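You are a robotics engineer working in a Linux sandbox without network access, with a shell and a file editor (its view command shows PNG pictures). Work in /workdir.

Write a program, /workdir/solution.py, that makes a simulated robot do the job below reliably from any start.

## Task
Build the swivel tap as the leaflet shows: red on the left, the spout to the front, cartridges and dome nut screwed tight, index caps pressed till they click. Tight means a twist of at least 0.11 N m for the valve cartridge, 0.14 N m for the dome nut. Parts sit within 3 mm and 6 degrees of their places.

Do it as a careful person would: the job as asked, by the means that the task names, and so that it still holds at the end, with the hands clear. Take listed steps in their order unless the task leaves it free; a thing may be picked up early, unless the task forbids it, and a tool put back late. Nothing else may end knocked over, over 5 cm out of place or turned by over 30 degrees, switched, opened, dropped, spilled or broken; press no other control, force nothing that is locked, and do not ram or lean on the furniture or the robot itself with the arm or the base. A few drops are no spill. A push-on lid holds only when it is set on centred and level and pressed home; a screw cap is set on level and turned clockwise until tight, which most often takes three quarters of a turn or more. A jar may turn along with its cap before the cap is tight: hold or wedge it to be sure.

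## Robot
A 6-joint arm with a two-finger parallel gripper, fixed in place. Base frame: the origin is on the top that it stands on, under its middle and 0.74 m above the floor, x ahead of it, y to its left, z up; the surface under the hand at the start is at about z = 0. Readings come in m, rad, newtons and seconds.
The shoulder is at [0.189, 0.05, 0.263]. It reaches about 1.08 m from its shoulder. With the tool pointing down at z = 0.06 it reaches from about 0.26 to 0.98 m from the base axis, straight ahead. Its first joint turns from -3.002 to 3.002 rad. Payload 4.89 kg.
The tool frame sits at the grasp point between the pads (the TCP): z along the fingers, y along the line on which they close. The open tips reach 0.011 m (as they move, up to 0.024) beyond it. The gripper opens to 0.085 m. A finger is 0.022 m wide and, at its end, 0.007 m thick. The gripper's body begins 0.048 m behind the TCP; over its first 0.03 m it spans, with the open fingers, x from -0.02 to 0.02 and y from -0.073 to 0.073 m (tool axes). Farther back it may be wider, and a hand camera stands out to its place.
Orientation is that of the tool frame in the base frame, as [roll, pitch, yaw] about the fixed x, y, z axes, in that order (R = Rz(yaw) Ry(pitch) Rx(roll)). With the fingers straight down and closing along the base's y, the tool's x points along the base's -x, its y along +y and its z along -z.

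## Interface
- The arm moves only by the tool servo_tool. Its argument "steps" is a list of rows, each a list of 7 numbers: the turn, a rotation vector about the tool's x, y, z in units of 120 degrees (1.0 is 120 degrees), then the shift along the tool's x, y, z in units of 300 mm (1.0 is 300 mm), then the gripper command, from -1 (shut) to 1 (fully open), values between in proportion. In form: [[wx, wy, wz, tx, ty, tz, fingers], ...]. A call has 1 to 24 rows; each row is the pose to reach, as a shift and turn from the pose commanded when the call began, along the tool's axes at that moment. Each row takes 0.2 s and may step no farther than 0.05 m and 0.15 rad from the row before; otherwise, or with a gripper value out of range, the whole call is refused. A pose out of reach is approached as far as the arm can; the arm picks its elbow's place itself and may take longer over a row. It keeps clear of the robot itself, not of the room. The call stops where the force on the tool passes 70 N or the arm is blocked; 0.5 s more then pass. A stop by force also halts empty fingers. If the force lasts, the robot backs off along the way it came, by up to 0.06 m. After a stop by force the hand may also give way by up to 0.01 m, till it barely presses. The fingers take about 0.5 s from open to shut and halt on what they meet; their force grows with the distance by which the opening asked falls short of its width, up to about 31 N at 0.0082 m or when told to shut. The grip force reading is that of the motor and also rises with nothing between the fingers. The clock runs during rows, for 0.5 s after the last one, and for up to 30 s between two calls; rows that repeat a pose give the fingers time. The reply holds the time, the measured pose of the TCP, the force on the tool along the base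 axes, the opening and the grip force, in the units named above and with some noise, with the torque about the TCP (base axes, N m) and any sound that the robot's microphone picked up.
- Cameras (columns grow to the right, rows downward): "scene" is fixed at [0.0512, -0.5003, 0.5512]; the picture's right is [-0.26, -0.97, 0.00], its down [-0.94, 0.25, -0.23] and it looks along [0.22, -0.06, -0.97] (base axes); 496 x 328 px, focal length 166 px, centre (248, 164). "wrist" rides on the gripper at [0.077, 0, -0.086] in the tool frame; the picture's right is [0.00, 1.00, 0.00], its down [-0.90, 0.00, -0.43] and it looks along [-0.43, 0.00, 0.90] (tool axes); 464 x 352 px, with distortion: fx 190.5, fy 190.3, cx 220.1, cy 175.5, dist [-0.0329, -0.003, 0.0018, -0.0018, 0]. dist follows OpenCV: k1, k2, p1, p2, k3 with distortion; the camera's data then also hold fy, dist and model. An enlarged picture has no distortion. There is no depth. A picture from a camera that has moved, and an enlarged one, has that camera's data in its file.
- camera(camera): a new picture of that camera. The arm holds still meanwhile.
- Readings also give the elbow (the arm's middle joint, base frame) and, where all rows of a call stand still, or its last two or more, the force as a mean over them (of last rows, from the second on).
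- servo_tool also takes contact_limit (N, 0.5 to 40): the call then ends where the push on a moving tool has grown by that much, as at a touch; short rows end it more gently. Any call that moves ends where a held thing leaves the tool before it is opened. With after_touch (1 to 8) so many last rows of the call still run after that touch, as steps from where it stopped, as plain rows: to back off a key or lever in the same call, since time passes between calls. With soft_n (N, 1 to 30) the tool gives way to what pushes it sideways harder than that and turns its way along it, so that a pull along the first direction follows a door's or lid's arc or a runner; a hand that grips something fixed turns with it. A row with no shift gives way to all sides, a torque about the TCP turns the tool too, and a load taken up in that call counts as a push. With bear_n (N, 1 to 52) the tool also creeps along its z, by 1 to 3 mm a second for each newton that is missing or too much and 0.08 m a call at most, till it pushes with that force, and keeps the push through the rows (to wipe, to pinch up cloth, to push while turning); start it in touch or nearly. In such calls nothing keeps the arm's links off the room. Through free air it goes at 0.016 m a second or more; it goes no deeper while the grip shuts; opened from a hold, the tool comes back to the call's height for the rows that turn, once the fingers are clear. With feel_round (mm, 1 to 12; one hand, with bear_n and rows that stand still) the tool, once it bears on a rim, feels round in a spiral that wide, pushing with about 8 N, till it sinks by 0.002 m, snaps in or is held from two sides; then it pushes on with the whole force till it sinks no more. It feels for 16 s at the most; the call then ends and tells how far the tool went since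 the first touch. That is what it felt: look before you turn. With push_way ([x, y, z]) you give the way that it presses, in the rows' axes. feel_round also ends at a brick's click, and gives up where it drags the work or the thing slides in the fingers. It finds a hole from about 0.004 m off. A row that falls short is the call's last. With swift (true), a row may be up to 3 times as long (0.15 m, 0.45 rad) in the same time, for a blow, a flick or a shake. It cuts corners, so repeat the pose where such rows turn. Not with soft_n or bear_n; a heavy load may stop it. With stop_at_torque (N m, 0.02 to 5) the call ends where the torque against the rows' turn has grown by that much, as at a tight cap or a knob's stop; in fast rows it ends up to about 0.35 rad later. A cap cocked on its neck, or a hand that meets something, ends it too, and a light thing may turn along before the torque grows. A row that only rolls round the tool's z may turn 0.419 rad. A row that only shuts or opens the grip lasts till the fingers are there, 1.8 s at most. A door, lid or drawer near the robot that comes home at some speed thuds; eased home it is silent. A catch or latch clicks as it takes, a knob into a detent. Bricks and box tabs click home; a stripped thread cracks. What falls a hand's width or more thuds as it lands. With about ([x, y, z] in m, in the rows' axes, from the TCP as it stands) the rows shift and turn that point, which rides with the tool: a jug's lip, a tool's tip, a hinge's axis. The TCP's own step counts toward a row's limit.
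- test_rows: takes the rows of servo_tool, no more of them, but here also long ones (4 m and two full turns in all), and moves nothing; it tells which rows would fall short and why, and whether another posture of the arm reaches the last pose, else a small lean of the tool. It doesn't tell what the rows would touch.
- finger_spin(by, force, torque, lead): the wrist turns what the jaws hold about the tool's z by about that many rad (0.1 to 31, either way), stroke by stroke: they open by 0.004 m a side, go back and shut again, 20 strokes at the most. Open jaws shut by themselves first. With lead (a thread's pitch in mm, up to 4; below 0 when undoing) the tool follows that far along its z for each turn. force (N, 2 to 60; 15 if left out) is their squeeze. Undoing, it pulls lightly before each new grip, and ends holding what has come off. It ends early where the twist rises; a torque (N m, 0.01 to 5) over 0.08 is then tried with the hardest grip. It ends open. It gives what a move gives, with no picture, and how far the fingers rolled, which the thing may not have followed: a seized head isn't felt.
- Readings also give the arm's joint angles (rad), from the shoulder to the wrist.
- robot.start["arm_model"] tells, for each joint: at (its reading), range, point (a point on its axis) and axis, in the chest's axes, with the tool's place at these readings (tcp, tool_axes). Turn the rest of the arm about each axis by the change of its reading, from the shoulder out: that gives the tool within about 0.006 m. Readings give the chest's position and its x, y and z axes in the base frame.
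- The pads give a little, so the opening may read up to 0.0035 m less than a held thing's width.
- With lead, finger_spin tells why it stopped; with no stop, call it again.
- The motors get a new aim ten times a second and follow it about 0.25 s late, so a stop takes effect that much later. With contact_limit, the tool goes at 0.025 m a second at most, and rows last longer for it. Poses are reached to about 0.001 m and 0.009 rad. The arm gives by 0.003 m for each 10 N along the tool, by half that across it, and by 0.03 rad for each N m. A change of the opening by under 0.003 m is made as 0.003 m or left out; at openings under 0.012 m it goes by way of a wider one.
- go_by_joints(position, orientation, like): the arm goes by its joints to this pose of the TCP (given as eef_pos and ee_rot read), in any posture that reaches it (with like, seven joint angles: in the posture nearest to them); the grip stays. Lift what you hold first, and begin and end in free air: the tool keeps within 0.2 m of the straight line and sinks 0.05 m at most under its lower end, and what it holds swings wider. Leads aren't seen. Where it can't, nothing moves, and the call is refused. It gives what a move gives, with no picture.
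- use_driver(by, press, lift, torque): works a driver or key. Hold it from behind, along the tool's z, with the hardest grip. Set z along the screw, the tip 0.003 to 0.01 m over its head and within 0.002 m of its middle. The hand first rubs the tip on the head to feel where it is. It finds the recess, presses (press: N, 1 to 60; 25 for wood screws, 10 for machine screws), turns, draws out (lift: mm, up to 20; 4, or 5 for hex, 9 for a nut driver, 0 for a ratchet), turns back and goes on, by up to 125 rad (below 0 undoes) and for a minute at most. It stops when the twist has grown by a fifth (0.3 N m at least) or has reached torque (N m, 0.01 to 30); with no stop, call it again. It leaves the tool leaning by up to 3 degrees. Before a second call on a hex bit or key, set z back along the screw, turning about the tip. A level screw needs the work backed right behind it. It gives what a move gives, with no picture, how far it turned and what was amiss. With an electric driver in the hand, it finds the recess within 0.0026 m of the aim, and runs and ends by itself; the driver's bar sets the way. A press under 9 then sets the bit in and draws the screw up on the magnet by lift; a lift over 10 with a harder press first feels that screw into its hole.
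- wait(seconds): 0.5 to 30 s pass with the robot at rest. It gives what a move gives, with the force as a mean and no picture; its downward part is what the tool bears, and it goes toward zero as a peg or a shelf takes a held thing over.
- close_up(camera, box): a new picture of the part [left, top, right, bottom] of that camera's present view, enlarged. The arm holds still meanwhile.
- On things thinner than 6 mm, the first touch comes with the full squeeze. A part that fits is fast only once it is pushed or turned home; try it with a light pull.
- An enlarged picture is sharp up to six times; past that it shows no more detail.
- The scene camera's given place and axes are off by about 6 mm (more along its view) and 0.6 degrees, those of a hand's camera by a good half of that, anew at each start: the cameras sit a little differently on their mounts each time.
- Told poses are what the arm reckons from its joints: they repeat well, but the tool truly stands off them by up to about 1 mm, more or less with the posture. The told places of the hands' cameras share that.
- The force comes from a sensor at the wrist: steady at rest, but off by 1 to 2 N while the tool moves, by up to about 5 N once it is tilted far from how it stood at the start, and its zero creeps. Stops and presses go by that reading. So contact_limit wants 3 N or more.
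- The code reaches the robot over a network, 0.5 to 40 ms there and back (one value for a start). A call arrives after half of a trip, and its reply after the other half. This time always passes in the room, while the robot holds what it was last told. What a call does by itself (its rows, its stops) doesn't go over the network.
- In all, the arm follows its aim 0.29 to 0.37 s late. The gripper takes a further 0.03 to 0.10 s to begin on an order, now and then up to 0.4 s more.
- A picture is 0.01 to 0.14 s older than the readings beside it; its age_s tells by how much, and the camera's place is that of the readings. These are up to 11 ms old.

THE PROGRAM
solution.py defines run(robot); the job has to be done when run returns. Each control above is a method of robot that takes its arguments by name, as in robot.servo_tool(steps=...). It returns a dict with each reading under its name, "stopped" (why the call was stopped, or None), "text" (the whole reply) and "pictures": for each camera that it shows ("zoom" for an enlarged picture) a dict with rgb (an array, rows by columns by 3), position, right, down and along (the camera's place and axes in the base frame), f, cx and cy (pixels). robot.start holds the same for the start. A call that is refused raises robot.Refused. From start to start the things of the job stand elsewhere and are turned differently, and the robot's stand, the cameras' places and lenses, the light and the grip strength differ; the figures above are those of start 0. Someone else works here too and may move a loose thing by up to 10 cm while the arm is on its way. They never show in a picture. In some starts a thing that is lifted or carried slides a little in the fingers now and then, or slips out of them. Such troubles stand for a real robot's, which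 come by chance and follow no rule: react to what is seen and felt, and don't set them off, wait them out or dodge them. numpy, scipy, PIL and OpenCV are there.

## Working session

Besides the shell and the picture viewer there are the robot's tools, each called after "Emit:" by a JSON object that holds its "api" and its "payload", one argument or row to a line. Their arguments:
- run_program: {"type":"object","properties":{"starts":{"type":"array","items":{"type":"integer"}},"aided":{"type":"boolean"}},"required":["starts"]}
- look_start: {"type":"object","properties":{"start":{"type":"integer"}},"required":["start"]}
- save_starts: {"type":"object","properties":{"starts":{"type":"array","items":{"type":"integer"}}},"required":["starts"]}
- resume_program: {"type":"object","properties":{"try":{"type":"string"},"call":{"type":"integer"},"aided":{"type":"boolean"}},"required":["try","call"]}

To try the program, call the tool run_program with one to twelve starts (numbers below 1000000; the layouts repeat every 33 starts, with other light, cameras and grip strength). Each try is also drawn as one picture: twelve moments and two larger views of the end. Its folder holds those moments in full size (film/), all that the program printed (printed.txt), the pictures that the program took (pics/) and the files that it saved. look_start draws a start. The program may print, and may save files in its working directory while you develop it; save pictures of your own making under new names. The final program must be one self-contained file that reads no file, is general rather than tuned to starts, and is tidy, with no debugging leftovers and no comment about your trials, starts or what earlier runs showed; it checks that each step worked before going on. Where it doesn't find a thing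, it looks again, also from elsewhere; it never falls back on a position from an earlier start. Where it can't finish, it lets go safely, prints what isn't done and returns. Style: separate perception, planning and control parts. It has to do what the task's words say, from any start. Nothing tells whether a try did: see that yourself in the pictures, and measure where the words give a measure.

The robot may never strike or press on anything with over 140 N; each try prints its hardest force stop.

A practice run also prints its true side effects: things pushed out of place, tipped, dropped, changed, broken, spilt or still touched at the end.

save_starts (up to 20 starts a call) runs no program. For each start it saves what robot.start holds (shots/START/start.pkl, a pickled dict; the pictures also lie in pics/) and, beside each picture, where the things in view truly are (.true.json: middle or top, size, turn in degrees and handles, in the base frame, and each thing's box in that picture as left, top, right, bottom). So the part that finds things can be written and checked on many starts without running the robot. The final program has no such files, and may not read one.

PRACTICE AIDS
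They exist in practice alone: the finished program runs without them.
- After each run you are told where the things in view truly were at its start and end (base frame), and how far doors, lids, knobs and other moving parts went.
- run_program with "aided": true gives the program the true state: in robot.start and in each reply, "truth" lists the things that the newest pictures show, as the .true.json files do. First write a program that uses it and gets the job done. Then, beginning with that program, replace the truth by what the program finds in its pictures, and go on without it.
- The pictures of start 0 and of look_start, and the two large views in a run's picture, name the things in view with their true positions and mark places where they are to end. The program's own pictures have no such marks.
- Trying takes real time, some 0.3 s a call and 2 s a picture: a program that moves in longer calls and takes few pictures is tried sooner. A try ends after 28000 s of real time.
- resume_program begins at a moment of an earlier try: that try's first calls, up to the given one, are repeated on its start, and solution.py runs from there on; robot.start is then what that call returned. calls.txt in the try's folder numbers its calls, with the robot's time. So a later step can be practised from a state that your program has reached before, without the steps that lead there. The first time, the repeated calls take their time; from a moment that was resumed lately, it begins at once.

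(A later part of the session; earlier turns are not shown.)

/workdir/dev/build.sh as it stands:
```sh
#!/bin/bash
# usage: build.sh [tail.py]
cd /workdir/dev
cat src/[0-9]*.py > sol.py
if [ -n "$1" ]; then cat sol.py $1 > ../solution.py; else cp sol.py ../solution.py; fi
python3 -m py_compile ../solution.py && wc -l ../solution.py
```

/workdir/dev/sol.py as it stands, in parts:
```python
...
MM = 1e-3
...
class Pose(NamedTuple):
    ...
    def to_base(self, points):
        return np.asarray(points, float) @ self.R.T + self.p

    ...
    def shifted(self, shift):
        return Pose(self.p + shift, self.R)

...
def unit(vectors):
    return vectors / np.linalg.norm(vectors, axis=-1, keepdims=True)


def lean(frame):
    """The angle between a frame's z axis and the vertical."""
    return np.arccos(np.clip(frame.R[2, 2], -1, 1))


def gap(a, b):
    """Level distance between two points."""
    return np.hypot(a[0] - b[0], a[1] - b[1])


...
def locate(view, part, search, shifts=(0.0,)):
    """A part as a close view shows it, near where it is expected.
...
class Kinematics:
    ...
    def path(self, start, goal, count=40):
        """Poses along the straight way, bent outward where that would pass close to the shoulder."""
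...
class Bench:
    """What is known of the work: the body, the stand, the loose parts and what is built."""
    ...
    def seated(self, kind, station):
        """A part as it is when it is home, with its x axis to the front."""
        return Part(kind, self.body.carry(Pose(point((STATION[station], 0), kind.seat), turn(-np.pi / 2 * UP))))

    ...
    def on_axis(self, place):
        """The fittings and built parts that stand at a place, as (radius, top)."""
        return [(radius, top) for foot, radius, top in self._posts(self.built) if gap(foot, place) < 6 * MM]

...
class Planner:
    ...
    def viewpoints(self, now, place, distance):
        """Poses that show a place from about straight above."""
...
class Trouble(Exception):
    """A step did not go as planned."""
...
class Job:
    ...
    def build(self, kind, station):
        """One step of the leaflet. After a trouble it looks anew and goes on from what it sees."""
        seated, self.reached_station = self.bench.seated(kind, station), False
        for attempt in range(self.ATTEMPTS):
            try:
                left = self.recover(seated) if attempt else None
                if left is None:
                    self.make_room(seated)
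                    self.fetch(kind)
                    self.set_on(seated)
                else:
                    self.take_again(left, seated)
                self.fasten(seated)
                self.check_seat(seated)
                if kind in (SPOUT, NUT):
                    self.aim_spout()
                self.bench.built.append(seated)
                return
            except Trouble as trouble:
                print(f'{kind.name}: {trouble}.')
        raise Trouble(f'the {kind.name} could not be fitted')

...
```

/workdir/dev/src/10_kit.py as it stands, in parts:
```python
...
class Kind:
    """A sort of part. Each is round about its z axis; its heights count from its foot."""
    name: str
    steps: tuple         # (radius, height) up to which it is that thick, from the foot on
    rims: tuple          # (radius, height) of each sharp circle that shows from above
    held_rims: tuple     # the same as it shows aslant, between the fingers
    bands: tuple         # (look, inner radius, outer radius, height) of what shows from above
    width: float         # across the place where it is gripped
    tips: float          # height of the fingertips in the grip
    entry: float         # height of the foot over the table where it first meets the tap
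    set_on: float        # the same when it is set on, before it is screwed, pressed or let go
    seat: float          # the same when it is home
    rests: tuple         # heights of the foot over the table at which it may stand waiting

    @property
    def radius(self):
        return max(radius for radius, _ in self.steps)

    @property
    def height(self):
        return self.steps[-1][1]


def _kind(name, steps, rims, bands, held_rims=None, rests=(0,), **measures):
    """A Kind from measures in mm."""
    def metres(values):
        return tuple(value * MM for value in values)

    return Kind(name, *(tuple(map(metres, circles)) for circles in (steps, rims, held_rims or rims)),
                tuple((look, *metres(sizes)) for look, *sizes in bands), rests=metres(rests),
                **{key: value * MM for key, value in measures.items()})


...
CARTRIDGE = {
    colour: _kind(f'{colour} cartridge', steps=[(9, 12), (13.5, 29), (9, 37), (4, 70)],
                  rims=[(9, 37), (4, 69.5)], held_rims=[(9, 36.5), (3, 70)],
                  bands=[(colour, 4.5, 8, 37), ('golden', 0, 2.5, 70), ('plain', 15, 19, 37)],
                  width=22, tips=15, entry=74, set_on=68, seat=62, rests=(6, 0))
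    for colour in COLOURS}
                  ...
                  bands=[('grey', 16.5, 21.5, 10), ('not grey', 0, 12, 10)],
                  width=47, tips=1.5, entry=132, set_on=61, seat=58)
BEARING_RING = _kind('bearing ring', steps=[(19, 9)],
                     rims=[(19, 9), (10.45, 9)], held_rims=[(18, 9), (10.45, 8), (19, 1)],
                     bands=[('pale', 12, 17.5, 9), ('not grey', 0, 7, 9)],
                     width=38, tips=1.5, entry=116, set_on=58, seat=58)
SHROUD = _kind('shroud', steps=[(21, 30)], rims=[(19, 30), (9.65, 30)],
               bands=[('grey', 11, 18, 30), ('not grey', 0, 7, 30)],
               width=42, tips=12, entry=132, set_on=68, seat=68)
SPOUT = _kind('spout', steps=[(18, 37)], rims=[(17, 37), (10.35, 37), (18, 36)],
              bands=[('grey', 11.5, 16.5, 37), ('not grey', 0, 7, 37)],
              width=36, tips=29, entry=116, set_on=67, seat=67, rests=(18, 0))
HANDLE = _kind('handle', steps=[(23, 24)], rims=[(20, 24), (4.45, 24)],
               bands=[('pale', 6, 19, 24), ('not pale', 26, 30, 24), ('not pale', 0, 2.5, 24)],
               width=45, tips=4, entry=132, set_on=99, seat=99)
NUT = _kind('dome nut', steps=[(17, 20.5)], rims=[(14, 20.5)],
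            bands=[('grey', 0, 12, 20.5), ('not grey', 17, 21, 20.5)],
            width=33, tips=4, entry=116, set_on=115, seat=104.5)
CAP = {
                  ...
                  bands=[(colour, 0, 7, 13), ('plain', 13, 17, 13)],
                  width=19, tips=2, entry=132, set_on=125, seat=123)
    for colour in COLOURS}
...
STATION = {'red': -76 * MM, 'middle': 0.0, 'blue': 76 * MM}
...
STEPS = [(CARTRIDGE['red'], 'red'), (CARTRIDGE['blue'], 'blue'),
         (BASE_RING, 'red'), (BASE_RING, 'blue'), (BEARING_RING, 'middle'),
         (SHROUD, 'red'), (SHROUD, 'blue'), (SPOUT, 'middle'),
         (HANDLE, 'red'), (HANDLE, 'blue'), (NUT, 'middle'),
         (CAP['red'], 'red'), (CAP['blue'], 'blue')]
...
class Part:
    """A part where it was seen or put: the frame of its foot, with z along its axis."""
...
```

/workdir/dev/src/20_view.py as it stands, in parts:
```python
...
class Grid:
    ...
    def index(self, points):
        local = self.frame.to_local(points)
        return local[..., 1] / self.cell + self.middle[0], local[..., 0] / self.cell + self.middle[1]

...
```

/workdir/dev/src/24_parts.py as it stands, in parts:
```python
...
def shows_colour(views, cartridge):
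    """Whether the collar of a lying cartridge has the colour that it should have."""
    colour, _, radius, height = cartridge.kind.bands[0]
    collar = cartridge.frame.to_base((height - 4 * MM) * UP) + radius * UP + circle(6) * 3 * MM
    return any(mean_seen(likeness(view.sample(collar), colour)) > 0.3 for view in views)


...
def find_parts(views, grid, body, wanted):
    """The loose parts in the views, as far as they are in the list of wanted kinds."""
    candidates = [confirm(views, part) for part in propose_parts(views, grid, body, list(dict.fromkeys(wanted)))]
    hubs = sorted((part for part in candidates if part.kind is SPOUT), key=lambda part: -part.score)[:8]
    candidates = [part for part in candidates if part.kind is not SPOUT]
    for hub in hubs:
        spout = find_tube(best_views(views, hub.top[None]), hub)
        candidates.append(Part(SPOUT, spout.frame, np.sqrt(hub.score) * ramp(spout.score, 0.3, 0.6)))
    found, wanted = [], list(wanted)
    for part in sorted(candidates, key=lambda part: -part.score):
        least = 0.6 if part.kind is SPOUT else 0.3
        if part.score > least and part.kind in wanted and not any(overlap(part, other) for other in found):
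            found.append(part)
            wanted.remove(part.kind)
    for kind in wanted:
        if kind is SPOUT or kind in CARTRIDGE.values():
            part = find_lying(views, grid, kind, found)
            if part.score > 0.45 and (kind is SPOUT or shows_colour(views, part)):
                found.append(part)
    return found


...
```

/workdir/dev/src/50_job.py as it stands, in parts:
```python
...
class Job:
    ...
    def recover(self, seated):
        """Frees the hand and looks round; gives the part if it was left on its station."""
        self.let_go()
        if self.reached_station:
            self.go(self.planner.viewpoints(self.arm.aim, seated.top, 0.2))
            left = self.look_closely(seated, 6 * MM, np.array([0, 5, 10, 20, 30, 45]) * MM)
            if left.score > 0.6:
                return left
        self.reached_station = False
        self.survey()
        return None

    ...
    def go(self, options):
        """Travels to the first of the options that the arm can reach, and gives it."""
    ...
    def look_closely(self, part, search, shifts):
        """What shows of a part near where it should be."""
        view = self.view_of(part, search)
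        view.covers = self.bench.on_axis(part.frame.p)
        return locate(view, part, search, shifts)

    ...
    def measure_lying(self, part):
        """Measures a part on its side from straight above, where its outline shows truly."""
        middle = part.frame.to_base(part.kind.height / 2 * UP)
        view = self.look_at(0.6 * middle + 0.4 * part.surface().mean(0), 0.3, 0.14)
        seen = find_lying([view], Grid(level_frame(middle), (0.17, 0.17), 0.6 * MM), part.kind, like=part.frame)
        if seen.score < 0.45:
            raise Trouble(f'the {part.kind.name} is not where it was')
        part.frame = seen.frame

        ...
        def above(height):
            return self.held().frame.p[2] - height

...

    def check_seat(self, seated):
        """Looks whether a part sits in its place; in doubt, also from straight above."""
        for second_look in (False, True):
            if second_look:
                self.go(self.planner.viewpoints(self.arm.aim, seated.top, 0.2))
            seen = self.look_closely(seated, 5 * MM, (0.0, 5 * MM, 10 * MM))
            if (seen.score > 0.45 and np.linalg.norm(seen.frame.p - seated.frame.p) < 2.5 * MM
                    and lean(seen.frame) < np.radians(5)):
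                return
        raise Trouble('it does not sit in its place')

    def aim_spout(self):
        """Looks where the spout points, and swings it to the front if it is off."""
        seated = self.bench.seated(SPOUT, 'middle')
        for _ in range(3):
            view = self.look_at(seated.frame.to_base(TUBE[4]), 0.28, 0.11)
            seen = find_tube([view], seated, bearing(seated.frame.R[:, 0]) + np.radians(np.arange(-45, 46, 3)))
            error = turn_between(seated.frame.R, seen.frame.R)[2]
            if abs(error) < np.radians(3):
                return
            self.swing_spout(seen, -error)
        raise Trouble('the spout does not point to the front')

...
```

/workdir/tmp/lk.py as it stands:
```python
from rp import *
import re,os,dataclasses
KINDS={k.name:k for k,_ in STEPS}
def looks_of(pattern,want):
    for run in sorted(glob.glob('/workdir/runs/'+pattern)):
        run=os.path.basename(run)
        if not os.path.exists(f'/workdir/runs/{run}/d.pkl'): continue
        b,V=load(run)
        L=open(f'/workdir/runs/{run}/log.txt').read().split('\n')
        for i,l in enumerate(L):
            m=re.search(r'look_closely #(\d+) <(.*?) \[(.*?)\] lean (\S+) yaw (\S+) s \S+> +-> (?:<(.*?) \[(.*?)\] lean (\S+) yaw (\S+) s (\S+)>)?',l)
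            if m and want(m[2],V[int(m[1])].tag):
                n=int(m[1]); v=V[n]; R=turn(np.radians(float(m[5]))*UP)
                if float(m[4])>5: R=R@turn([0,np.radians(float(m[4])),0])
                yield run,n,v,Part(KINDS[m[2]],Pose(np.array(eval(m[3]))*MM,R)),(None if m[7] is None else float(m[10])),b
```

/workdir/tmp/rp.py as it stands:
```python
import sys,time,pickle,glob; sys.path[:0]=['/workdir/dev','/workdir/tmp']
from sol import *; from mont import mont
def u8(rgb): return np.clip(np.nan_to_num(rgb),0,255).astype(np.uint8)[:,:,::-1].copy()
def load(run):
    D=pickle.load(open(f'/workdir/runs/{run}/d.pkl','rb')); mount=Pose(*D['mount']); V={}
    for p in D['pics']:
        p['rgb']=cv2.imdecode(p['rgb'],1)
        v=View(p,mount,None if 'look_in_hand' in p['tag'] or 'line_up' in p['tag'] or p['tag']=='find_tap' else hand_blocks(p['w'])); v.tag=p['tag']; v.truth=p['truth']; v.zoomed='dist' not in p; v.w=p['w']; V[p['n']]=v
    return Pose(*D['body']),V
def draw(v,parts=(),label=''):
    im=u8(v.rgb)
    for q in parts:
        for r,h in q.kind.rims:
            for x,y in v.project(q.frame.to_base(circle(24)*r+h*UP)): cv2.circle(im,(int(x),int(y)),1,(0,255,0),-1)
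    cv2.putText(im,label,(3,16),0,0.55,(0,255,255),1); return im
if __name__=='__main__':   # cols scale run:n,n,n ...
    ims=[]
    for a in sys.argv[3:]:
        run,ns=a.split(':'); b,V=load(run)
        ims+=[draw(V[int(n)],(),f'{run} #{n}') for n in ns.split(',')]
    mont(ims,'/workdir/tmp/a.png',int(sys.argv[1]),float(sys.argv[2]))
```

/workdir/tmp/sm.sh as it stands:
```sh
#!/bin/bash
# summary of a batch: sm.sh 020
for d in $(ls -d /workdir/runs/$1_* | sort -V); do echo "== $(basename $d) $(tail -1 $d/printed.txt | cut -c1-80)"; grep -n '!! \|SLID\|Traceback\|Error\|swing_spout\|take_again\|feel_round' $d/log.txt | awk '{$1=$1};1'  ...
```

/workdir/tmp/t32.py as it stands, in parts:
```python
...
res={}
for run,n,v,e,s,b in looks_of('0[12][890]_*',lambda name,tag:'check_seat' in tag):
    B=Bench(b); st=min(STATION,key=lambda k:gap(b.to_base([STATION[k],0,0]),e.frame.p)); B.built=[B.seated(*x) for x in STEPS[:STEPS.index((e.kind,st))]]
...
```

```bash
cd /workdir/tmp; cat > t33.py <<'E'
from lk import *
import dataclasses
for run,n,v,e,s,b in looks_of('0[12][890]_*',lambda name,tag:'check_seat' in tag and ('bearing' in name or 'cap' in name)):
    B=Bench(b); st=min(STATION,key=lambda k:gap(b.to_base([STATION[k],0,0]),e.frame.p)); B.built=[B.seated(*x) for x in STEPS[:STEPS.index((e.kind,st))]]
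    v.covers=B.on_axis(e.frame.p); o=locate(v,e,5*MM,(0,5*MM,10*MM)); h=locate(v,e,5*MM,())
    e2=Part(dataclasses.replace(e.kind,rims=e.kind.held_rims),e.frame)
    o2=locate(v,e2,5*MM,(0,5*MM,10*MM)); h2=locate(v,e2,5*MM,())
    f=lambda o:'%.2f %4.1f %3.1f'%(o.score,np.linalg.norm(o.frame.p-e.frame.p)/MM,np.degrees(lean(o.frame)))
    ray=unit(e.top-v.camera.p)
    print(run,n,e.kind.name[:8],'ang %.0f'%np.degrees(np.arccos(-ray[2])),'|',f(h),'|',f(o),'||',f(h2),'|',f(o2))
E
python3 t33.py
```

```text
018_start5 213 bearing  ang 21 | 0.88  0.5 0.0 | 0.88  0.5 0.0 || 0.68  0.7 0.0 | 0.78  5.1 8.7
018_start5 405 red cap ang 27 | 0.68  0.4 0.0 | 0.68  0.4 0.0 || 0.76  0.4 0.0 | 0.76  0.4 0.0
018_start5 444 blue cap ang 25 | 0.69  0.6 0.0 | 0.69  0.6 0.0 || 0.75  0.5 0.0 | 0.80  3.8 0.4
019_start0 241 bearing  ang 23 | 0.88  0.5 0.0 | 0.88  0.5 0.0 || 0.66  0.6 0.0 | 0.78  5.8 9.2
019_start1 193 bearing  ang 23 | 0.90  0.8 0.0 | 0.90  0.8 0.0 || 0.71  0.6 0.0 | 0.79  7.1 9.8
019_start1 389 red cap ang 28 | 0.71  0.3 0.0 | 0.71  0.3 0.0 || 0.81  0.3 0.0 | 0.81  0.3 0.0
019_start1 423 blue cap ang 30 | 0.71  0.4 0.0 | 0.71  0.4 0.0 || 0.80  0.4 0.0 | 0.80  0.4 0.0
019_start11 193 bearing  ang 22 | 0.62  0.8 0.0 | 0.69  2.3 8.8 || 0.57  0.8 0.0 | 0.81  3.6 8.7
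019_start11 379 red cap ang 28 | 0.81  0.5 0.0 | 0.81  0.5 0.0 || 0.87  0.6 0.0 | 0.87  0.6 0.0
019_start11 411 blue cap ang 28 | 0.74  0.5 0.0 | 0.74  0.5 0.0 || 0.82  0.5 0.0 | 0.82  0.5 0.0
019_start2 235 bearing  ang 22 | 0.60  1.3 0.0 | 0.60  1.3 0.0 || 0.73  0.6 0.0 | 0.73  0.6 0.0
019_start4 194 bearing  ang 20 | 0.91  0.9 0.0 | 0.91  0.9 0.0 || 0.66  0.7 0.0 | 0.76  6.6 9.4
019_start4 454 red cap ang 27 | 0.69  0.4 0.0 | 0.69  0.4 0.0 || 0.78  0.5 0.0 | 0.78  0.5 0.0
019_start4 488 blue cap ang 27 | 0.68  0.4 0.0 | 0.68  0.4 0.0 || 0.73  0.5 0.0 | 0.73  0.5 0.0
019_start6 214 bearing  ang 22 | 0.86  0.3 0.0 | 0.86  0.3 0.0 || 0.55  0.5 0.0 | 0.73  4.3 9.2
019_start6 425 red cap ang 28 | 0.71  0.5 0.0 | 0.71  0.5 0.0 || 0.75  0.4 0.0 | 0.75  0.4 0.0
019_start6 464 blue cap ang 29 | 0.65  0.3 0.0 | 0.71 22.7 7.5 || 0.68  0.2 0.0 | 0.73 12.0 13.3
019_start7 180 bearing  ang 22 | 0.63  0.8 0.0 | 0.68  5.7 7.0 || 0.50  0.6 0.0 | 0.80  4.8 9.1
019_start9 176 bearing  ang 21 | 0.82  0.2 0.0 | 0.82  0.2 0.0 || 0.45  1.1 0.0 | 0.74  4.5 9.2
019_start9 371 red cap ang 28 | 0.63  0.4 0.0 | 0.69 22.6 8.6 || 0.68  0.4 0.0 | 0.68  0.4 0.0
019_start9 404 blue cap ang 27 | 0.58  0.3 0.0 | 0.65  7.6 4.5 || 0.62  0.3 0.0 | 0.67 10.2 10.0
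020_start0 255 bearing  ang 23 | 0.65  0.6 0.0 | 0.69  3.9 6.6 || 0.67  0.6 0.0 | 0.73  5.2 9.6
020_start0 526 red cap ang 29 | 0.72  0.3 0.0 | 0.72  0.3 0.0 || 0.81  0.3 0.0 | 0.81  0.3 0.0
020_start0 561 blue cap ang 29 | 0.70  0.2 0.0 | 0.70  0.2 0.0 || 0.78  0.2 0.0 | 0.78  0.2 0.0
020_start10 216 bearing  ang 21 | 0.66  0.9 0.0 | 0.73  2.2 8.7 || 0.60  0.5 0.0 | 0.81  4.7 9.4
020_start10 219 bearing  ang 1 | 0.79  0.4 0.0 | 0.79  0.4 0.0 || 0.44  1.0 0.0 | 0.74  9.7 1.5
020_start13 215 bearing  ang 22 | 0.90  0.1 0.0 | 0.90  0.1 0.0 || 0.76  0.3 0.0 | 0.76  0.3 0.0
020_start13 439 red cap ang 27 | 0.73  0.1 0.0 | 0.73  0.1 0.0 || 0.79  0.2 0.0 | 0.79  0.2 0.0
020_start13 474 blue cap ang 27 | 0.72  0.2 0.0 | 0.72  0.2 0.0 || 0.79  0.2 0.0 | 0.79  0.2 0.0
020_start16 198 bearing  ang 23 | 0.89  0.2 0.0 | 0.89  0.2 0.0 || 0.44  1.2 0.0 | 0.74  4.6 8.8
020_start16 410 red cap ang 29 | 0.68  0.1 0.0 | 0.68  0.1 0.0 || 0.78  0.0 0.0 | 0.78  0.0 0.0
020_start16 442 blue cap ang 30 | 0.69  0.3 0.0 | 0.69  0.3 0.0 || 0.78  0.4 0.0 | 0.78  0.4 0.0
020_start19 215 bearing  ang 21 | 0.76  0.3 0.0 | 0.81  0.9 3.7 || 0.47  0.6 0.0 | 0.78  1.9 8.4
020_start19 439 red cap ang 27 | 0.77  0.4 0.0 | 0.77  0.4 0.0 || 0.83  0.5 0.0 | 0.83  0.5 0.0
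020_start19 474 blue cap ang 27 | 0.72  0.3 0.0 | 0.72  0.3 0.0 || 0.82  0.4 0.0 | 0.82  0.4 0.0
020_start2 184 bearing  ang 22 | 0.61  0.3 0.0 | 0.80  2.2 2.5 || 0.71  0.7 0.0 | 0.76  1.3 8.6
020_start2 187 bearing  ang 1 | 0.98  0.9 0.0 | 0.98  0.9 0.0 || 0.59  1.3 0.0 | 0.94  9.9 1.1
020_start2 459 red cap ang 28 | 0.80  0.3 0.0 | 0.80  0.3 0.0 || 0.83  0.3 0.0 | 0.83  0.3 0.0
020_start2 490 blue cap ang 28 | 0.75  0.2 0.0 | 0.75  0.2 0.0 || 0.80  0.2 0.0 | 0.80  0.2 0.0
020_start3 190 bearing  ang 22 | 0.63  0.8 0.0 | 0.82  2.2 3.3 || 0.66  0.3 0.0 | 0.77  4.6 9.3
020_start3 436 red cap ang 28 | 0.75  0.2 0.0 | 0.75  0.2 0.0 || 0.85  0.3 0.0 | 0.85  0.3 0.0
020_start3 468 blue cap ang 28 | 0.73  0.3 0.0 | 0.73  0.3 0.0 || 0.84  0.3 0.0 | 0.84  0.3 0.0
020_start8 206 bearing  ang 22 | 0.64  0.6 0.0 | 0.69  0.9 8.8 || 0.45  0.4 0.0 | 0.77 10.6 10.2
020_start8 209 bearing  ang 1 | 0.90  0.6 0.0 | 0.90  0.6 0.0 || 0.51  0.7 0.0 | 0.90 10.0 1.4
```

```bash
cd /workdir/tmp; cat > t34.py <<'E'
from lk import *
res={}
for run,n,v,e,s,b in looks_of('0[12][890]_*',lambda name,tag:'check_seat' in tag):
    B=Bench(b); st=min(STATION,key=lambda k:gap(b.to_base([STATION[k],0,0]),e.frame.p)); B.built=[B.seated(*x) for x in STEPS[:STEPS.index((e.kind,st))]]
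    v.covers=B.on_axis(e.frame.p); o=locate(v,e,5*MM,())
    # the same picture judged against the next part of that station, which is not there yet
    nxt=[k for k,s2 in STEPS[STEPS.index((e.kind,st))+1:] if s2==st]
    f=np.nan
    if nxt:
        B.built.append(e); v.covers=B.on_axis(e.frame.p); q=B.seated(nxt[0],st); w=locate(v,q,5*MM,()); w2=locate(v,q,6*MM,np.array([0,5,10,20,30,45])*MM)
        res.setdefault('absent '+nxt[0].name.replace('red ','').replace('blue ',''),[]).append([w.score,gap(w.frame.p,q.frame.p)/MM,w2.score])
    ray=unit(e.top-v.camera.p)
    res.setdefault(e.kind.name.replace('red ','').replace('blue ',''),[]).append([o.score,np.linalg.norm(o.frame.p-e.frame.p)/MM,np.degrees(np.arccos(-ray[2]))])
for k,o in sorted(res.items()): o=np.array(o); print(k,len(o),'score',np.sort(o[:,0])[[0,1,len(o)//2,-2,-1]].round(2),'dist',np.sort(o[:,1])[[0,len(o)//2,-2,-1]].round(1),'third',np.sort(o[:,2])[[0,len(o)//2,-2,-1]].round(2))
E
python3 t34.py
```

```text
absent base ring 34 score [0.43 0.43 0.47 0.54 0.55] dist [2.  2.5 2.8 2.8] third [0.43 0.47 0.54 0.55]
absent cap 24 score [0.15 0.16 0.2  0.24 0.26] dist [3.8 5.2 6.2 6.3] third [0.15 0.19 0.26 0.26]
absent dome nut 12 score [0.3  0.32 0.36 0.38 0.38] dist [3.9 5.2 5.9 6.6] third [0.3  0.36 0.39 0.43]
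absent handle 28 score [0.38 0.38 0.43 0.5  0.58] dist [4.5 5.3 5.6 5.6] third [0.38 0.43 0.5  0.58]
absent shroud 34 score [0.42 0.42 0.46 0.54 0.58] dist [0.4 1.6 2.7 3.3] third [0.42 0.46 0.54 0.65]
absent spout 20 score [0.25 0.26 0.32 0.4  0.41] dist [0.8 3.7 4.2 4.6] third [0.25 0.32 0.4  0.41]
base ring 34 score [0.87 0.88 0.95 0.98 0.99] dist [0.2 0.5 0.8 0.9] third [20.93 22.07 23.1  23.2 ]
bearing ring 20 score [0.6  0.61 0.82 0.91 0.98] dist [0.1 0.6 0.9 1.3] third [ 0.62 21.75 22.93 23.29]
cap 24 score [0.58 0.63 0.71 0.8  0.81] dist [0.1 0.3 0.5 0.6] third [24.55 27.86 29.57 30.02]
cartridge 34 score [0.91 0.92 0.95 0.98 0.98] dist [0.1 0.4 0.6 0.8] third [24.59 26.09 27.59 28.22]
dome nut 12 score [0.87 0.88 0.91 0.94 0.97] dist [0.4 0.7 1.  1. ] third [28.02 29.88 31.89 32.17]
handle 24 score [0.71 0.71 0.85 0.89 0.89] dist [0.1 0.4 0.7 0.8] third [28.7  29.87 31.11 31.26]
shroud 28 score [0.89 0.92 0.94 0.98 0.98] dist [0.1 0.7 1.  1.1] third [24.42 25.85 27.27 27.31]
spout 12 score [0.81 0.85 0.88 0.9  0.91] dist [0.5 0.8 0.9 1. ] third [25.83 26.78 28.13 28.29]
```

```bash
cd /workdir/tmp; cat > t35.py <<'E'
from lk import *
res={}
for run in sorted(glob.glob('/workdir/runs/020_*')):
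    b,V=load(os.path.basename(run)); B=Bench(b)
    for n,v in V.items():
        if v.tag.endswith('calibrate'):
            for k,st in ((BEARING_RING,'middle'),(CARTRIDGE['red'],'red')):
                q=B.seated(k,st); v.covers=B.on_axis(q.frame.p); w=locate(v,q,5*MM,()); w2=locate(v,q,6*MM,np.array([0,5,10,20,30,45])*MM)
                res.setdefault(k.name,[]).append([w.score,w2.score])
for k,o in res.items(): o=np.array(o); print(k,np.sort(o[:,0])[-8:].round(2),np.sort(o[:,1])[-8:].round(2))
E
python3 t35.py
```

```text
bearing ring [0.41 0.42 0.42 0.42 0.42 0.44 0.45 0.46] [0.4  0.41 0.42 0.42 0.42 0.44 0.45 0.46]
red cartridge [0.46 0.48 0.49 0.55 0.57 0.59 0.61 0.64] [0.67 0.68 0.68 0.69 0.69 0.7  0.71 0.73]
```

```bash
cd /workdir/dev/src; python3 - <<'E'
import re
p='10_kit.py'; s=open(p).read()
s=s.replace("""    width: float         # across""","""    rests: tuple         # heights of the foot over the table at which it may stand waiting
    shows: float         # share of its rims that shows on the tap, more than the tap has without it
    width: float         # across""")
s=s.replace("""    seat: float          # the same when it is home
    rests: tuple         # heights of the foot over the table at which it may stand waiting
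""","""    seat: float          # the same when it is home
""")
s=s.replace("def _kind(name, steps, rims, bands, held_rims=None, rests=(0,), **measures):","def _kind(name, steps, rims, bands, shows, held_rims=None, rests=(0,), **measures):")
s=s.replace("for look, *sizes in bands), rests=metres(rests),","for look, *sizes in bands), metres(rests), shows,")
s=s.replace("width=22, tips=15,","shows=0.8, width=22, tips=15,")
s=s.replace("width=47, tips=1.5,","shows=0.72, width=47, tips=1.5,")
s=s.replace("width=38, tips=1.5,","shows=0.53, width=38, tips=1.5,")
s=s.replace("width=42, tips=12,","shows=0.75, width=42, tips=12,")
s=s.replace("width=36, tips=29,","shows=0.62, width=36, tips=29,")
s=s.replace("width=45, tips=4,","shows=0.63, width=45, tips=4,")
s=s.replace("width=33, tips=4,","shows=0.65, width=33, tips=4,")
s=s.replace("width=19, tips=2,","shows=0.45, width=19, tips=2,")
open(p,'w').write(s)
p='50_job.py'; s=open(p).read()
s=s.replace("if left.score > 0.6:","if left.score > seated.kind.shows:")
old=s[s.index("    def check_seat"):s.index("    def aim_spout")]
new='''    def check_seat(self, seated):
        """Looks whether a part sits in its place; in doubt, also from straight above.

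        The first look is aslant, so a part that sits too high shows as shifted.
        """
        seen = self.look_closely(seated, 5 * MM, ())
        if seen.score > seated.kind.shows and gap(seen.frame.p, seated.frame.p) < 1.5 * MM:
            return
        self.go(self.planner.viewpoints(self.arm.aim, seated.top, 0.2))
        seen = self.look_closely(seated, 5 * MM, (0.0, 5 * MM, 10 * MM))
        if (seen.score < seated.kind.shows or np.linalg.norm(seen.frame.p - seated.frame.p) > 2.5 * MM
                or lean(seen.frame) > np.radians(5)):
            raise Trouble('it does not sit in its place')

'''
s=s.replace(old,new)
s=s.replace("""        if seen.score < 0.45:
            raise Trouble(f'the {part.kind.name} is not where it was')
        part.frame = seen.frame""","""        if seen.score < 0.6:
            raise Trouble(f'the {part.kind.name} is not where it was')
        part.frame = seen.frame""")
open(p,'w').write(s)
p='24_parts.py'; s=open(p).read()
s=s.replace("if part.score > 0.45 and (kind is SPOUT or shows_colour(views, part)):","if part.score > 0.68 and (kind is SPOUT or shows_colour(views, part)):")
open(p,'w').write(s)
E
cd ..; ./build.sh trace.py; cd ../tmp; cat > t36.py <<'E'
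from lk import *
res={}
for run,n,v,e,s,b in looks_of('020_*',lambda name,tag:'grasp' in tag):
    sh=np.array(e.kind.rests)-e.frame.p[2]
    o=locate(v,e,8*MM,[0.0,*sh[(abs(sh)>MM)&(abs(sh)<0.02)]])
    res.setdefault(e.kind.name.replace('red ','').replace('blue ',''),[]).append([o.score,s or 0,np.degrees(lean(o.frame))])
for k,o in sorted(res.items()): o=np.array(o); print(k,len(o),np.sort(o[:,0])[:3].round(2),np.sort(o[:,1])[:3].round(2),np.sort(o[:,2])[-3:].round(1))
E
python3 t36.py
```

```text
1987 ../solution.py
base ring 19 [0.98 0.98 0.98] [0.98 0.98 0.98] [0. 0. 0.]
bearing ring 8 [0.95 0.96 0.96] [0.95 0.96 0.96] [0. 0. 0.]
cap 13 [0.7  0.76 0.78] [0.7  0.77 0.78] [0. 0. 0.]
cartridge 18 [0.92 0.93 0.94] [0.92 0.93 0.94] [0. 0. 0.]
dome nut 6 [0.98 0.98 0.98] [0.98 0.98 0.98] [0. 0. 0.]
handle 16 [0.79 0.79 0.82] [0.79 0.79 0.82] [0. 0. 0.]
shroud 15 [0.97 0.98 0.98] [0.97 0.98 0.98] [0. 0. 0.]
spout 10 [0.81 0.84 0.86] [0.81 0.84 0.86] [8.5 8.5 8.5]
```

Emit:
{"api": "run_program", "payload": {
  "starts": [8,10,7,12,14,15,17,18],
  "aided": true
}}

```text
start 8: the program ran to its end; ended at 2073 s after 1140 calls; force stops 0; side effects: none; picture: runs/021_start8/film.png
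truly, at the start (base frame, m): base ring middle [0.97, -0.119, 0.005], turned -158.0 degrees; valve shroud middle [0.346, -0.001, 0.015], turned -112.0 degrees; fluted handle middle [0.583, 0.13, 0.012], turned 39.0 degrees; base ring middle [0.453, -0.169, 0.005], turned -151.0 degrees; valve shroud middle [0.45, 0.089, 0.015], turned 66.0 degrees; fluted handle middle [0.235, -0.136, 0.012], turned -158.0 degrees; bearing ring middle [0.55, 0.054, 0.005], turned -146.0 degrees; swivel spout middle [0.973, -0.037, 0.015], turned 39.0 degrees; valve cartridge middle [0.881, 0.043, 0.041], turned 2.0 degrees; index cap middle [0.603, -0.008, 0.006], turned 1.0 degrees; valve cartridge middle [0.826, 0.041, 0.041], turned 2.0 degrees; index cap middle [0.528, -0.006, 0.006], turned 19.0 degrees; dome nut middle [0.778, -0.096, 0.01], turned 53.0 degrees
truly, at the end (base frame, m): base ring middle [0.626, -0.082, 0.063], turned -44.0 degrees; valve shroud middle [0.626, -0.082, 0.083], turned -97.0 degrees; fluted handle middle [0.474, -0.082, 0.111], turned 144.0 degrees; base ring middle [0.474, -0.082, 0.063], turned 90.0 degrees; valve shroud middle [0.474, -0.082, 0.083], turned 50.0 degrees; fluted handle middle [0.626, -0.082, 0.111], turned -119.0 degrees; swivel spout middle [0.549, -0.144, 0.096], turned -1.0 degrees; valve cartridge middle [0.474, -0.082, 0.097], turned -58.0 degrees; index cap middle [0.603, -0.008, 0.006], turned 1.0 degrees; index cap middle [0.527, 0.044, 0.006], turned -92.0 degrees; dome nut middle [0.55, -0.082, 0.115], turned 117.0 degrees; leaflet middle [0.58, 0.294, 0.133], turned 0.0 degrees
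handle: a free move ended early: stopped in row 4: the held thing left the tool; the commanded pose is now the measured one.
red cap: no good grip on it was found.
red cap: no good grip on it was found.
red cap: a free move ended early: stopped in row 4: the held thing left the tool; the commanded pose is now the measured one.
red cap: a guarded move ended early: stopped in row 10: the held thing left the tool; the commanded pose is now the measured one.
red cap: no good grip on it was found.
red cap: no good grip on it was found.
Stopped: the red cap could not be fitted.
Not done: red cap at the red station.
Not done: blue cap at the blue station.
calls 1140 t 2073.2 cpu 139

start 10: the program ran to its end; ended at 1232 s after 804 calls; force stops 0; side effects: none; picture: runs/021_start10/film.png
truly, at the start (base frame, m): base ring middle [0.293, -0.952, 0.005], turned -110.0 degrees; valve shroud middle [0.016, -0.353, 0.015], turned -139.0 degrees; fluted handle middle [0.275, -0.273, 0.012], turned 15.0 degrees; base ring middle [0.406, -0.508, 0.005], turned -98.0 degrees; valve shroud middle [0.094, -0.525, 0.015], turned -122.0 degrees; fluted handle middle [0.196, -0.147, 0.012], turned 169.0 degrees; bearing ring middle [0.397, -0.353, 0.005], turned 74.0 degrees; swivel spout middle [0.353, -0.805, 0.048], turned -75.0 degrees; valve cartridge middle [0.421, -0.709, 0.041], turned -96.0 degrees; valve cartridge middle [0.426, -0.654, 0.041], turned -96.0 degrees; dome nut middle [0.254, -0.621, 0.01], turned -46.0 degrees
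truly, at the end (base frame, m): base ring middle [0.218, -0.527, 0.063], turned -137.0 degrees; valve shroud middle [0.218, -0.527, 0.083], turned -167.0 degrees; fluted handle middle [0.218, -0.374, 0.111], turned 15.0 degrees; base ring middle [0.218, -0.374, 0.063], turned -111.0 degrees; valve shroud middle [0.218, -0.374, 0.083], turned 165.0 degrees; fluted handle middle [0.218, -0.527, 0.111], turned 136.0 degrees; swivel spout middle [0.156, -0.451, 0.096], turned -89.0 degrees; index cap middle [0.218, -0.374, 0.13], turned 36.0 degrees; index cap middle [0.288, -0.556, 0.006], turned -78.0 degrees; dome nut middle [0.218, -0.45, 0.115], turned -23.0 degrees; leaflet middle [0.597, -0.45, 0.133], turned -90.0 degrees
shroud: a guarded move ended early: stopped in row 4: the held thing left the tool; the commanded pose is now the measured one.
blue cap: there is no way to get there.
blue cap: there is no way to get there.
blue cap: there is no way to get there.
blue cap: there is no way to get there.
blue cap: there is no way to get there.
blue cap: there is no way to get there.
Stopped: the blue cap could not be fitted.
Not done: blue cap at the blue station.
calls 804 t 1231.6 cpu 72

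start 7: the program ran to its end; ended at 1091 s after 512 calls; force stops 0; side effects: none; picture: runs/021_start7/film.png
truly, at the start (base frame, m): base ring middle [0.608, -0.051, 0.005], turned -52.0 degrees; valve shroud middle [0.482, -0.374, 0.015], turned -101.0 degrees; fluted handle middle [0.682, 0.031, 0.012], turned 69.0 degrees; base ring middle [0.728, -0.298, 0.005], turned -115.0 degrees; valve shroud middle [0.45, 0.04, 0.015], turned -27.0 degrees; fluted handle middle [0.915, -0.234, 0.012], turned -62.0 degrees; bearing ring middle [0.824, -0.028, 0.005], turned 88.0 degrees; swivel spout middle [0.196, -0.265, 0.048], turned -164.0 degrees; valve cartridge middle [0.293, -0.331, 0.041], turned 175.0 degrees; index cap middle [0.569, -0.301, 0.006], turned -117.0 degrees; valve cartridge middle [0.348, -0.335, 0.041], turned 175.0 degrees; index cap middle [0.602, -0.252, 0.006], turned -141.0 degrees; dome nut middle [0.388, -0.149, 0.01], turned -111.0 degrees
truly, at the end (base frame, m): base ring middle [0.525, -0.168, 0.063], turned -38.0 degrees; valve shroud middle [0.525, -0.168, 0.083], turned -71.0 degrees; fluted handle middle [0.676, -0.168, 0.111], turned 160.0 degrees; base ring middle [0.676, -0.168, 0.063], turned -115.0 degrees; valve shroud middle [0.677, -0.168, 0.083], turned -42.0 degrees; fluted handle middle [0.524, -0.168, 0.111], turned -62.0 degrees; bearing ring middle [0.6, -0.168, 0.063], turned 27.0 degrees; swivel spout middle [0.599, -0.106, 0.096], turned -179.0 degrees; index cap middle [0.676, -0.168, 0.13], turned -117.0 degrees; index cap middle [0.524, -0.168, 0.13], turned 99.0 degrees; dome nut middle [0.6, -0.168, 0.115], turned -93.0 degrees; leaflet middle [0.467, -0.522, 0.133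], turned -178.0 degrees
blue cartridge: the blue cartridge has slipped in the fingers.
bearing ring: a free move ended early: stopped in row 5: the held thing left the tool; the commanded pose is now the measured one.
calls 512 t 1090.7 cpu 63

start 12: the program ran to its end; ended at 932 s after 416 calls; force stops 0; side effects: none; picture: runs/021_start12/film.png
truly, at the start (base frame, m): base ring middle [0.417, -0.117, 0.005], turned -117.0 degrees; valve shroud middle [0.596, -0.031, 0.015], turned -20.0 degrees; fluted handle middle [0.777, -0.375, 0.012], turned 135.0 degrees; base ring middle [0.844, -0.172, 0.005], turned -105.0 degrees; valve shroud middle [0.515, -0.427, 0.015], turned -125.0 degrees; fluted handle middle [0.369, -0.237, 0.012], turned -90.0 degrees; bearing ring middle [0.719, -0.224, 0.005], turned -164.0 degrees; swivel spout middle [0.157, -0.369, 0.048], turned -155.0 degrees; valve cartridge middle [0.263, -0.418, 0.041], turned -175.0 degrees; index cap middle [0.549, -0.345, 0.006], turned -99.0 degrees; valve cartridge middle [0.318, -0.413, 0.041], turned -175.0 degrees; index cap middle [0.395, -0.322, 0.006], turned 163.0 degrees; dome nut middle [0.281, -0.256, 0.01], turned 137.0 degrees; leaflet middle [0.55, -0.596, 0.133], turned -180.0 degrees; peg stand middle [0.243, -0.42, 0.027], turned -175.0 degrees
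truly, at the end (base frame, m): base ring middle [0.475, -0.218, 0.063], turned -101.0 degrees; valve shroud middle [0.475, -0.218, 0.083], turned -51.0 degrees; fluted handle middle [0.626, -0.218, 0.111], turned -90.0 degrees; base ring middle [0.627, -0.218, 0.063], turned -119.0 degrees; valve shroud middle [0.627, -0.218, 0.083], turned -95.0 degrees; fluted handle middle [0.474, -0.218, 0.111], turned -120.0 degrees; bearing ring middle [0.55, -0.218, 0.063], turned -29.0 degrees; swivel spout middle [0.549, -0.156, 0.096], turned -179.0 degrees; index cap middle [0.626, -0.218, 0.13], turned -112.0 degrees; index cap middle [0.474, -0.218, 0.13], turned 178.0 degrees; dome nut middle [0.55, -0.218, 0.115], turned 175.0 degrees; leaflet middle [0.55, -0.596, 0.133], turned -180.0 degrees
calls 416 t 932.0 cpu 37

start 14: the program ran to its end; ended at 964 s after 470 calls; force stops 0; side effects: none; picture: runs/021_start14/film.png
truly, at the start (base frame, m): base ring middle [0.423, -0.433, 0.005], turned 24.0 degrees; valve shroud middle [0.758, -0.195, 0.015], turned 26.0 degrees; fluted handle middle [0.749, -0.406, 0.012], turned 14.0 degrees; base ring middle [0.579, -0.358, 0.005], turned 56.0 degrees; valve shroud middle [0.358, -0.255, 0.015], turned -74.0 degrees; fluted handle middle [0.784, -0.317, 0.012], turned 125.0 degrees; bearing ring middle [0.549, -0.135, 0.005], turned 153.0 degrees; swivel spout middle [0.151, -0.376, 0.032], turned -1.0 degrees; valve cartridge middle [0.254, -0.394, 0.041], turned -166.0 degrees; index cap middle [0.502, -0.292, 0.006], turned -133.0 degrees; valve cartridge middle [0.307, -0.381, 0.041], turned -166.0 degrees; index cap middle [0.395, -0.329, 0.006], turned 141.0 degrees; dome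 nut middle [0.288, -0.186, 0.01], turned 179.0 degrees; leaflet middle [0.541, -0.596, 0.133], turned 178.0 degrees
truly, at the end (base frame, m): base ring middle [0.474, -0.218, 0.063], turned 38.0 degrees; valve shroud middle [0.627, -0.218, 0.083], turned 26.0 degrees; fluted handle middle [0.626, -0.217, 0.111], turned -15.0 degrees; base ring middle [0.626, -0.219, 0.063], turned 74.0 degrees; valve shroud middle [0.474, -0.219, 0.083], turned -89.0 degrees; fluted handle middle [0.474, -0.218, 0.111], turned 122.0 degrees; bearing ring middle [0.55, -0.218, 0.063], turned -162.0 degrees; swivel spout middle [0.549, -0.156, 0.096], turned -179.0 degrees; index cap middle [0.626, -0.218, 0.131], turned -179.0 degrees; index cap middle [0.474, -0.218, 0.13], turned 156.0 degrees; dome nut middle [0.55, -0.218, 0.115], turned -158.0 degrees; leaflet middle [0.541, -0.596, 0.133], turned 178.0 degrees
handle: the fingers did not close on the handle as they should.
calls 470 t 964.0 cpu 42

start 15: the program ran to its end; ended at 1066 s after 580 calls; force stops 0; side effects: none; picture: runs/021_start15/film.png
truly, at the start (base frame, m): base ring middle [0.417, -0.387, 0.005], turned 158.0 degrees; valve shroud middle [0.54, -0.635, 0.015], turned 127.0 degrees; fluted handle middle [0.548, -0.772, 0.012], turned 81.0 degrees; base ring middle [0.533, -0.472, 0.005], turned -61.0 degrees; valve shroud middle [0.195, -0.399, 0.015], turned -168.0 degrees; fluted handle middle [0.405, -0.633, 0.012], turned 13.0 degrees; bearing ring middle [0.219, -0.582, 0.005], turned -47.0 degrees; swivel spout middle [0.046, -0.316, 0.048], turned 154.0 degrees; valve cartridge middle [0.074, -0.43, 0.041], turned 134.0 degrees; index cap middle [0.317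, -0.536, 0.006], turned 113.0 degrees; valve cartridge middle [0.112, -0.47, 0.041], turned 134.0 degrees; dome nut middle [0.171, -0.252, 0.01], turned 108.0 degrees
truly, at the end (base frame, m): base ring middle [0.322, -0.419, 0.063], turned -143.0 degrees; valve shroud middle [0.43, -0.526, 0.083], turned 127.0 degrees; fluted handle middle [0.323, -0.419, 0.111], turned -158.0 degrees; base ring middle [0.43, -0.526, 0.063], turned -75.0 degrees; valve shroud middle [0.323, -0.419, 0.083], turned 178.0 degrees; fluted handle middle [0.43, -0.526, 0.111], turned 73.0 degrees; bearing ring middle [0.377, -0.473, 0.063], turned -31.0 degrees; swivel spout middle [0.421, -0.429, 0.096], turned 134.0 degrees; index cap middle [0.43, -0.526, 0.13], turned 9.0 degrees; index cap middle [0.322, -0.419, 0.13], turned 146.0 degrees; dome nut middle [0.376, -0.472, 0.115], turned 125.0 degrees; leaflet middle [0.074, -0.708, 0.133], turned 137.0 degrees; peg stand middle [0.06, -0.415, 0.027], turned 134.0 degrees
base ring: the fingers did not close on the base ring as they should.
calls 580 t 1066.1 cpu 55

start 17: the program ran to its end; ended at 988 s after 438 calls; force stops 0; side effects: none; picture: runs/021_start17/film.png
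truly, at the start (base frame, m): base ring middle [0.684, -0.272, 0.005], turned -24.0 degrees; valve shroud middle [0.677, -0.045, 0.015], turned 104.0 degrees; fluted handle middle [0.72, -0.369, 0.012], turned 68.0 degrees; base ring middle [0.53, -0.362, 0.005], turned 121.0 degrees; valve shroud middle [0.442, -0.286, 0.015], turned 4.0 degrees; fluted handle middle [0.831, -0.319, 0.012], turned 122.0 degrees; bearing ring middle [0.941, -0.122, 0.005], turned 133.0 degrees; swivel spout middle [0.212, -0.28, 0.048], turned -162.0 degrees; valve cartridge middle [0.311, -0.342, 0.041], turned 178.0 degrees; index cap middle [0.558, -0.251, 0.006], turned -158.0 degrees; valve cartridge middle [0.366, -0.344, 0.041], turned 178.0 degrees; index cap middle [0.429, -0.197, 0.006], turned 114.0 degrees; dome nut middle [0.35, -0.215, 0.01], turned -81.0 degrees; leaflet middle [0.592, -0.549, 0.133], turned 179.0 degrees; peg stand middle [0.291, -0.341, 0.027], turned 178.0 degrees
truly, at the end (base frame, m): base ring middle [0.524, -0.167, 0.063], turned -45.0 degrees; valve shroud middle [0.676, -0.168, 0.083], turned 90.0 degrees; fluted handle middle [0.524, -0.168, 0.111], turned 82.0 degrees; base ring middle [0.676, -0.169, 0.063], turned 151.0 degrees; valve shroud middle [0.525, -0.168, 0.083], turned -12.0 degrees; fluted handle middle [0.676, -0.168, 0.111], turned -117.0 degrees; bearing ring middle [0.601, -0.168, 0.063], turned 118.0 degrees; swivel spout middle [0.599, -0.106, 0.096], turned -179.0 degrees; index cap middle [0.676, -0.168, 0.13], turned 81.0 degrees; index cap middle [0.524, -0.168, 0.13], turned 83.0 degrees; dome nut middle [0.6, -0.168, 0.114], turned -48.0 degrees; leaflet middle [0.592, -0.549, 0.133], turned 179.0 degrees
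base ring: the fingers did not close on the base ring as they should.
calls 438 t 988.1 cpu 49

start 18: the program ran to its end; ended at 1008 s after 525 calls; force stops 0; side effects: none; picture: runs/021_start18/film.png
truly, at the start (base frame, m): base ring middle [0.398, -0.222, 0.005], turned -100.0 degrees; valve shroud middle [0.794, -0.39, 0.015], turned 106.0 degrees; fluted handle middle [0.669, -0.325, 0.012], turned -108.0 degrees; base ring middle [0.784, -0.193, 0.005], turned 1.0 degrees; valve shroud middle [0.221, -0.097, 0.015], turned 119.0 degrees; fluted handle middle [0.964, -0.309, 0.012], turned 144.0 degrees; bearing ring middle [0.871, -0.209, 0.005], turned -35.0 degrees; swivel spout middle [0.274, -0.315, 0.048], turned -144.0 degrees; valve cartridge middle [0.388, -0.343, 0.041], turned -164.0 degrees; valve cartridge middle [0.441, -0.328, 0.041], turned -164.0 degrees; dome nut middle [0.293, -0.154, 0.01], turned 166.0 degrees; masking tape roll middle [0.08, -0.558, 0.012], turned -180.0 degrees; peg stand middle [0.369, -0.349, 0.027], turned -164.0 degrees
truly, at the end (base frame, m): base ring middle [0.677, -0.168, 0.063], turned -71.0 degrees; valve shroud middle [0.676, -0.168, 0.083], turned 105.0 degrees; fluted handle middle [0.676, -0.168, 0.111], turned 12.0 degrees; base ring middle [0.524, -0.167, 0.063], turned -45.0 degrees; valve shroud middle [0.524, -0.168, 0.083], turned 148.0 degrees; fluted handle middle [0.524, -0.168, 0.111], turned 130.0 degrees; bearing ring middle [0.6, -0.168, 0.063], turned -50.0 degrees; swivel spout middle [0.6, -0.106, 0.096], turned -180.0 degrees; index cap middle [0.676, -0.168, 0.13], turned 45.0 degrees; index cap middle [0.524, -0.168, 0.13], turned -17.0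 degrees; dome nut middle [0.6, -0.168, 0.115], turned -158.0 degrees; peg stand middle [0.369, -0.349, 0.027], turned -164.0 degrees; leaflet middle [0.624, -0.541, 0.133], turned 180.0 degrees
calls 525 t 1007.5 cpu 40
```

```bash
cd /workdir; tmp/sm.sh 021 14
```

```text
== 021_start7 calls 512 t 1090.7 cpu 63
106: !! pick the blue cartridge has slipped in the fingers
284: !! go a free move ended early: stopped in row 5: the held thing left the tool; the commanded pose is now the measured one
617: #466 1024s servo_ 3 {'bear_n': 10, 'feel_round': 4} [677.1, -168.2, 150.0] F [1.3, 1.2, 1.3] w 18.6 43.5 the tool went since the first touch: [-0
== 021_start8 calls 1140 t 2073.2 cpu 139
474: !! pick a free move ended early: stopped in row 4: the held thing left the tool; the commanded pose is now the measured one
751: !! fetch no good grip on it was found
1031: !! pick a free move ended early: stopped in row 4: the held thing left the tool; the commanded pose is now the measured one
1097: !! set_down a guarded move ended early: stopped in row 10: the held thing left the tool; the commanded pose is now the measured one
1247: !! fetch no good grip on it was found
1400: !! build the red cap could not be fitted
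== 021_start10 calls 804 t 1231.6 cpu 72
127: held #117 blue cartridge  lean 0.5 s 0.94> moved [0.3, -0.3, 2.9] SLID
267: held #220 bearing ring  lean 1.0 s 0.79> moved [-0.0, 0.1, -1.4] SLID
274: held #227 bearing ring  lean 1.2 s 0.82> moved [-0.4, 0.2, 0.5] SLID
301: !! pick a guarded move ended early: stopped in row 4: the held thing left the tool; the commanded pose is now the measured one
699: held #587 handle  lean 0.3 s 0.74> moved [0.1, 0.2, -0.2] SLID
757: held #630 handle  lean 0.0 s 0.81> moved [0.4, 0.4, -0.2] SLID
859: !! go there is no way to get there
995: !! build the blue cap could not be fitted
== 021_start12 calls 416 t 932.0 cpu 37
493: #372 873s servo_ 3 {'bear_n': 10, 'feel_round': 4} [626.0, -218.6, 151.2] F [0.3, -1.2, 1.8] w 18.8 35.1 the tool went since the first touch: [-0
== 021_start14 calls 470 t 964.0 cpu 42
420: !! grasp the fingers did not close on the handle as they should
602: #456 947s servo_ 3 {'bear_n': 10, 'feel_round': 4} [473.3, -219.2, 150.3] F [0.9, 0.9, 0.5] w 18.1 39.0 the tool went since the first touch: [-0.
== 021_start15 calls 580 t 1066.1 cpu 55
148: !! grasp the fingers did not close on the base ring as they should
286: held #228 bearing ring  lean 0.2 s 0.82> moved [-0.3, 0.4, -0.1] SLID
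== 021_start17 calls 438 t 988.1 cpu 49
185: !! grasp the fingers did not close on the base ring as they should
567: held #419 blue cap  lean 0.4 s 0.96> moved [-1.0, 0.1, 1.9] SLID
== 021_start18 calls 525 t 1007.5 cpu 40
319: held #251 shroud  lean 0.4 s 0.94> moved [0.9, 0.4, 6.4] SLID
552: held #431 dome nut  lean 0.2 s 0.96> moved [-0.3, 0.5, 4.9] SLID
608: #475 945s servo_ 3 {'bear_n': 10, 'feel_round': 4} [676.1, -167.6, 151.1] F [-1.3, 0.0, 2.9] w 18.4 30.0 the tool went since the first touch: [-0
```

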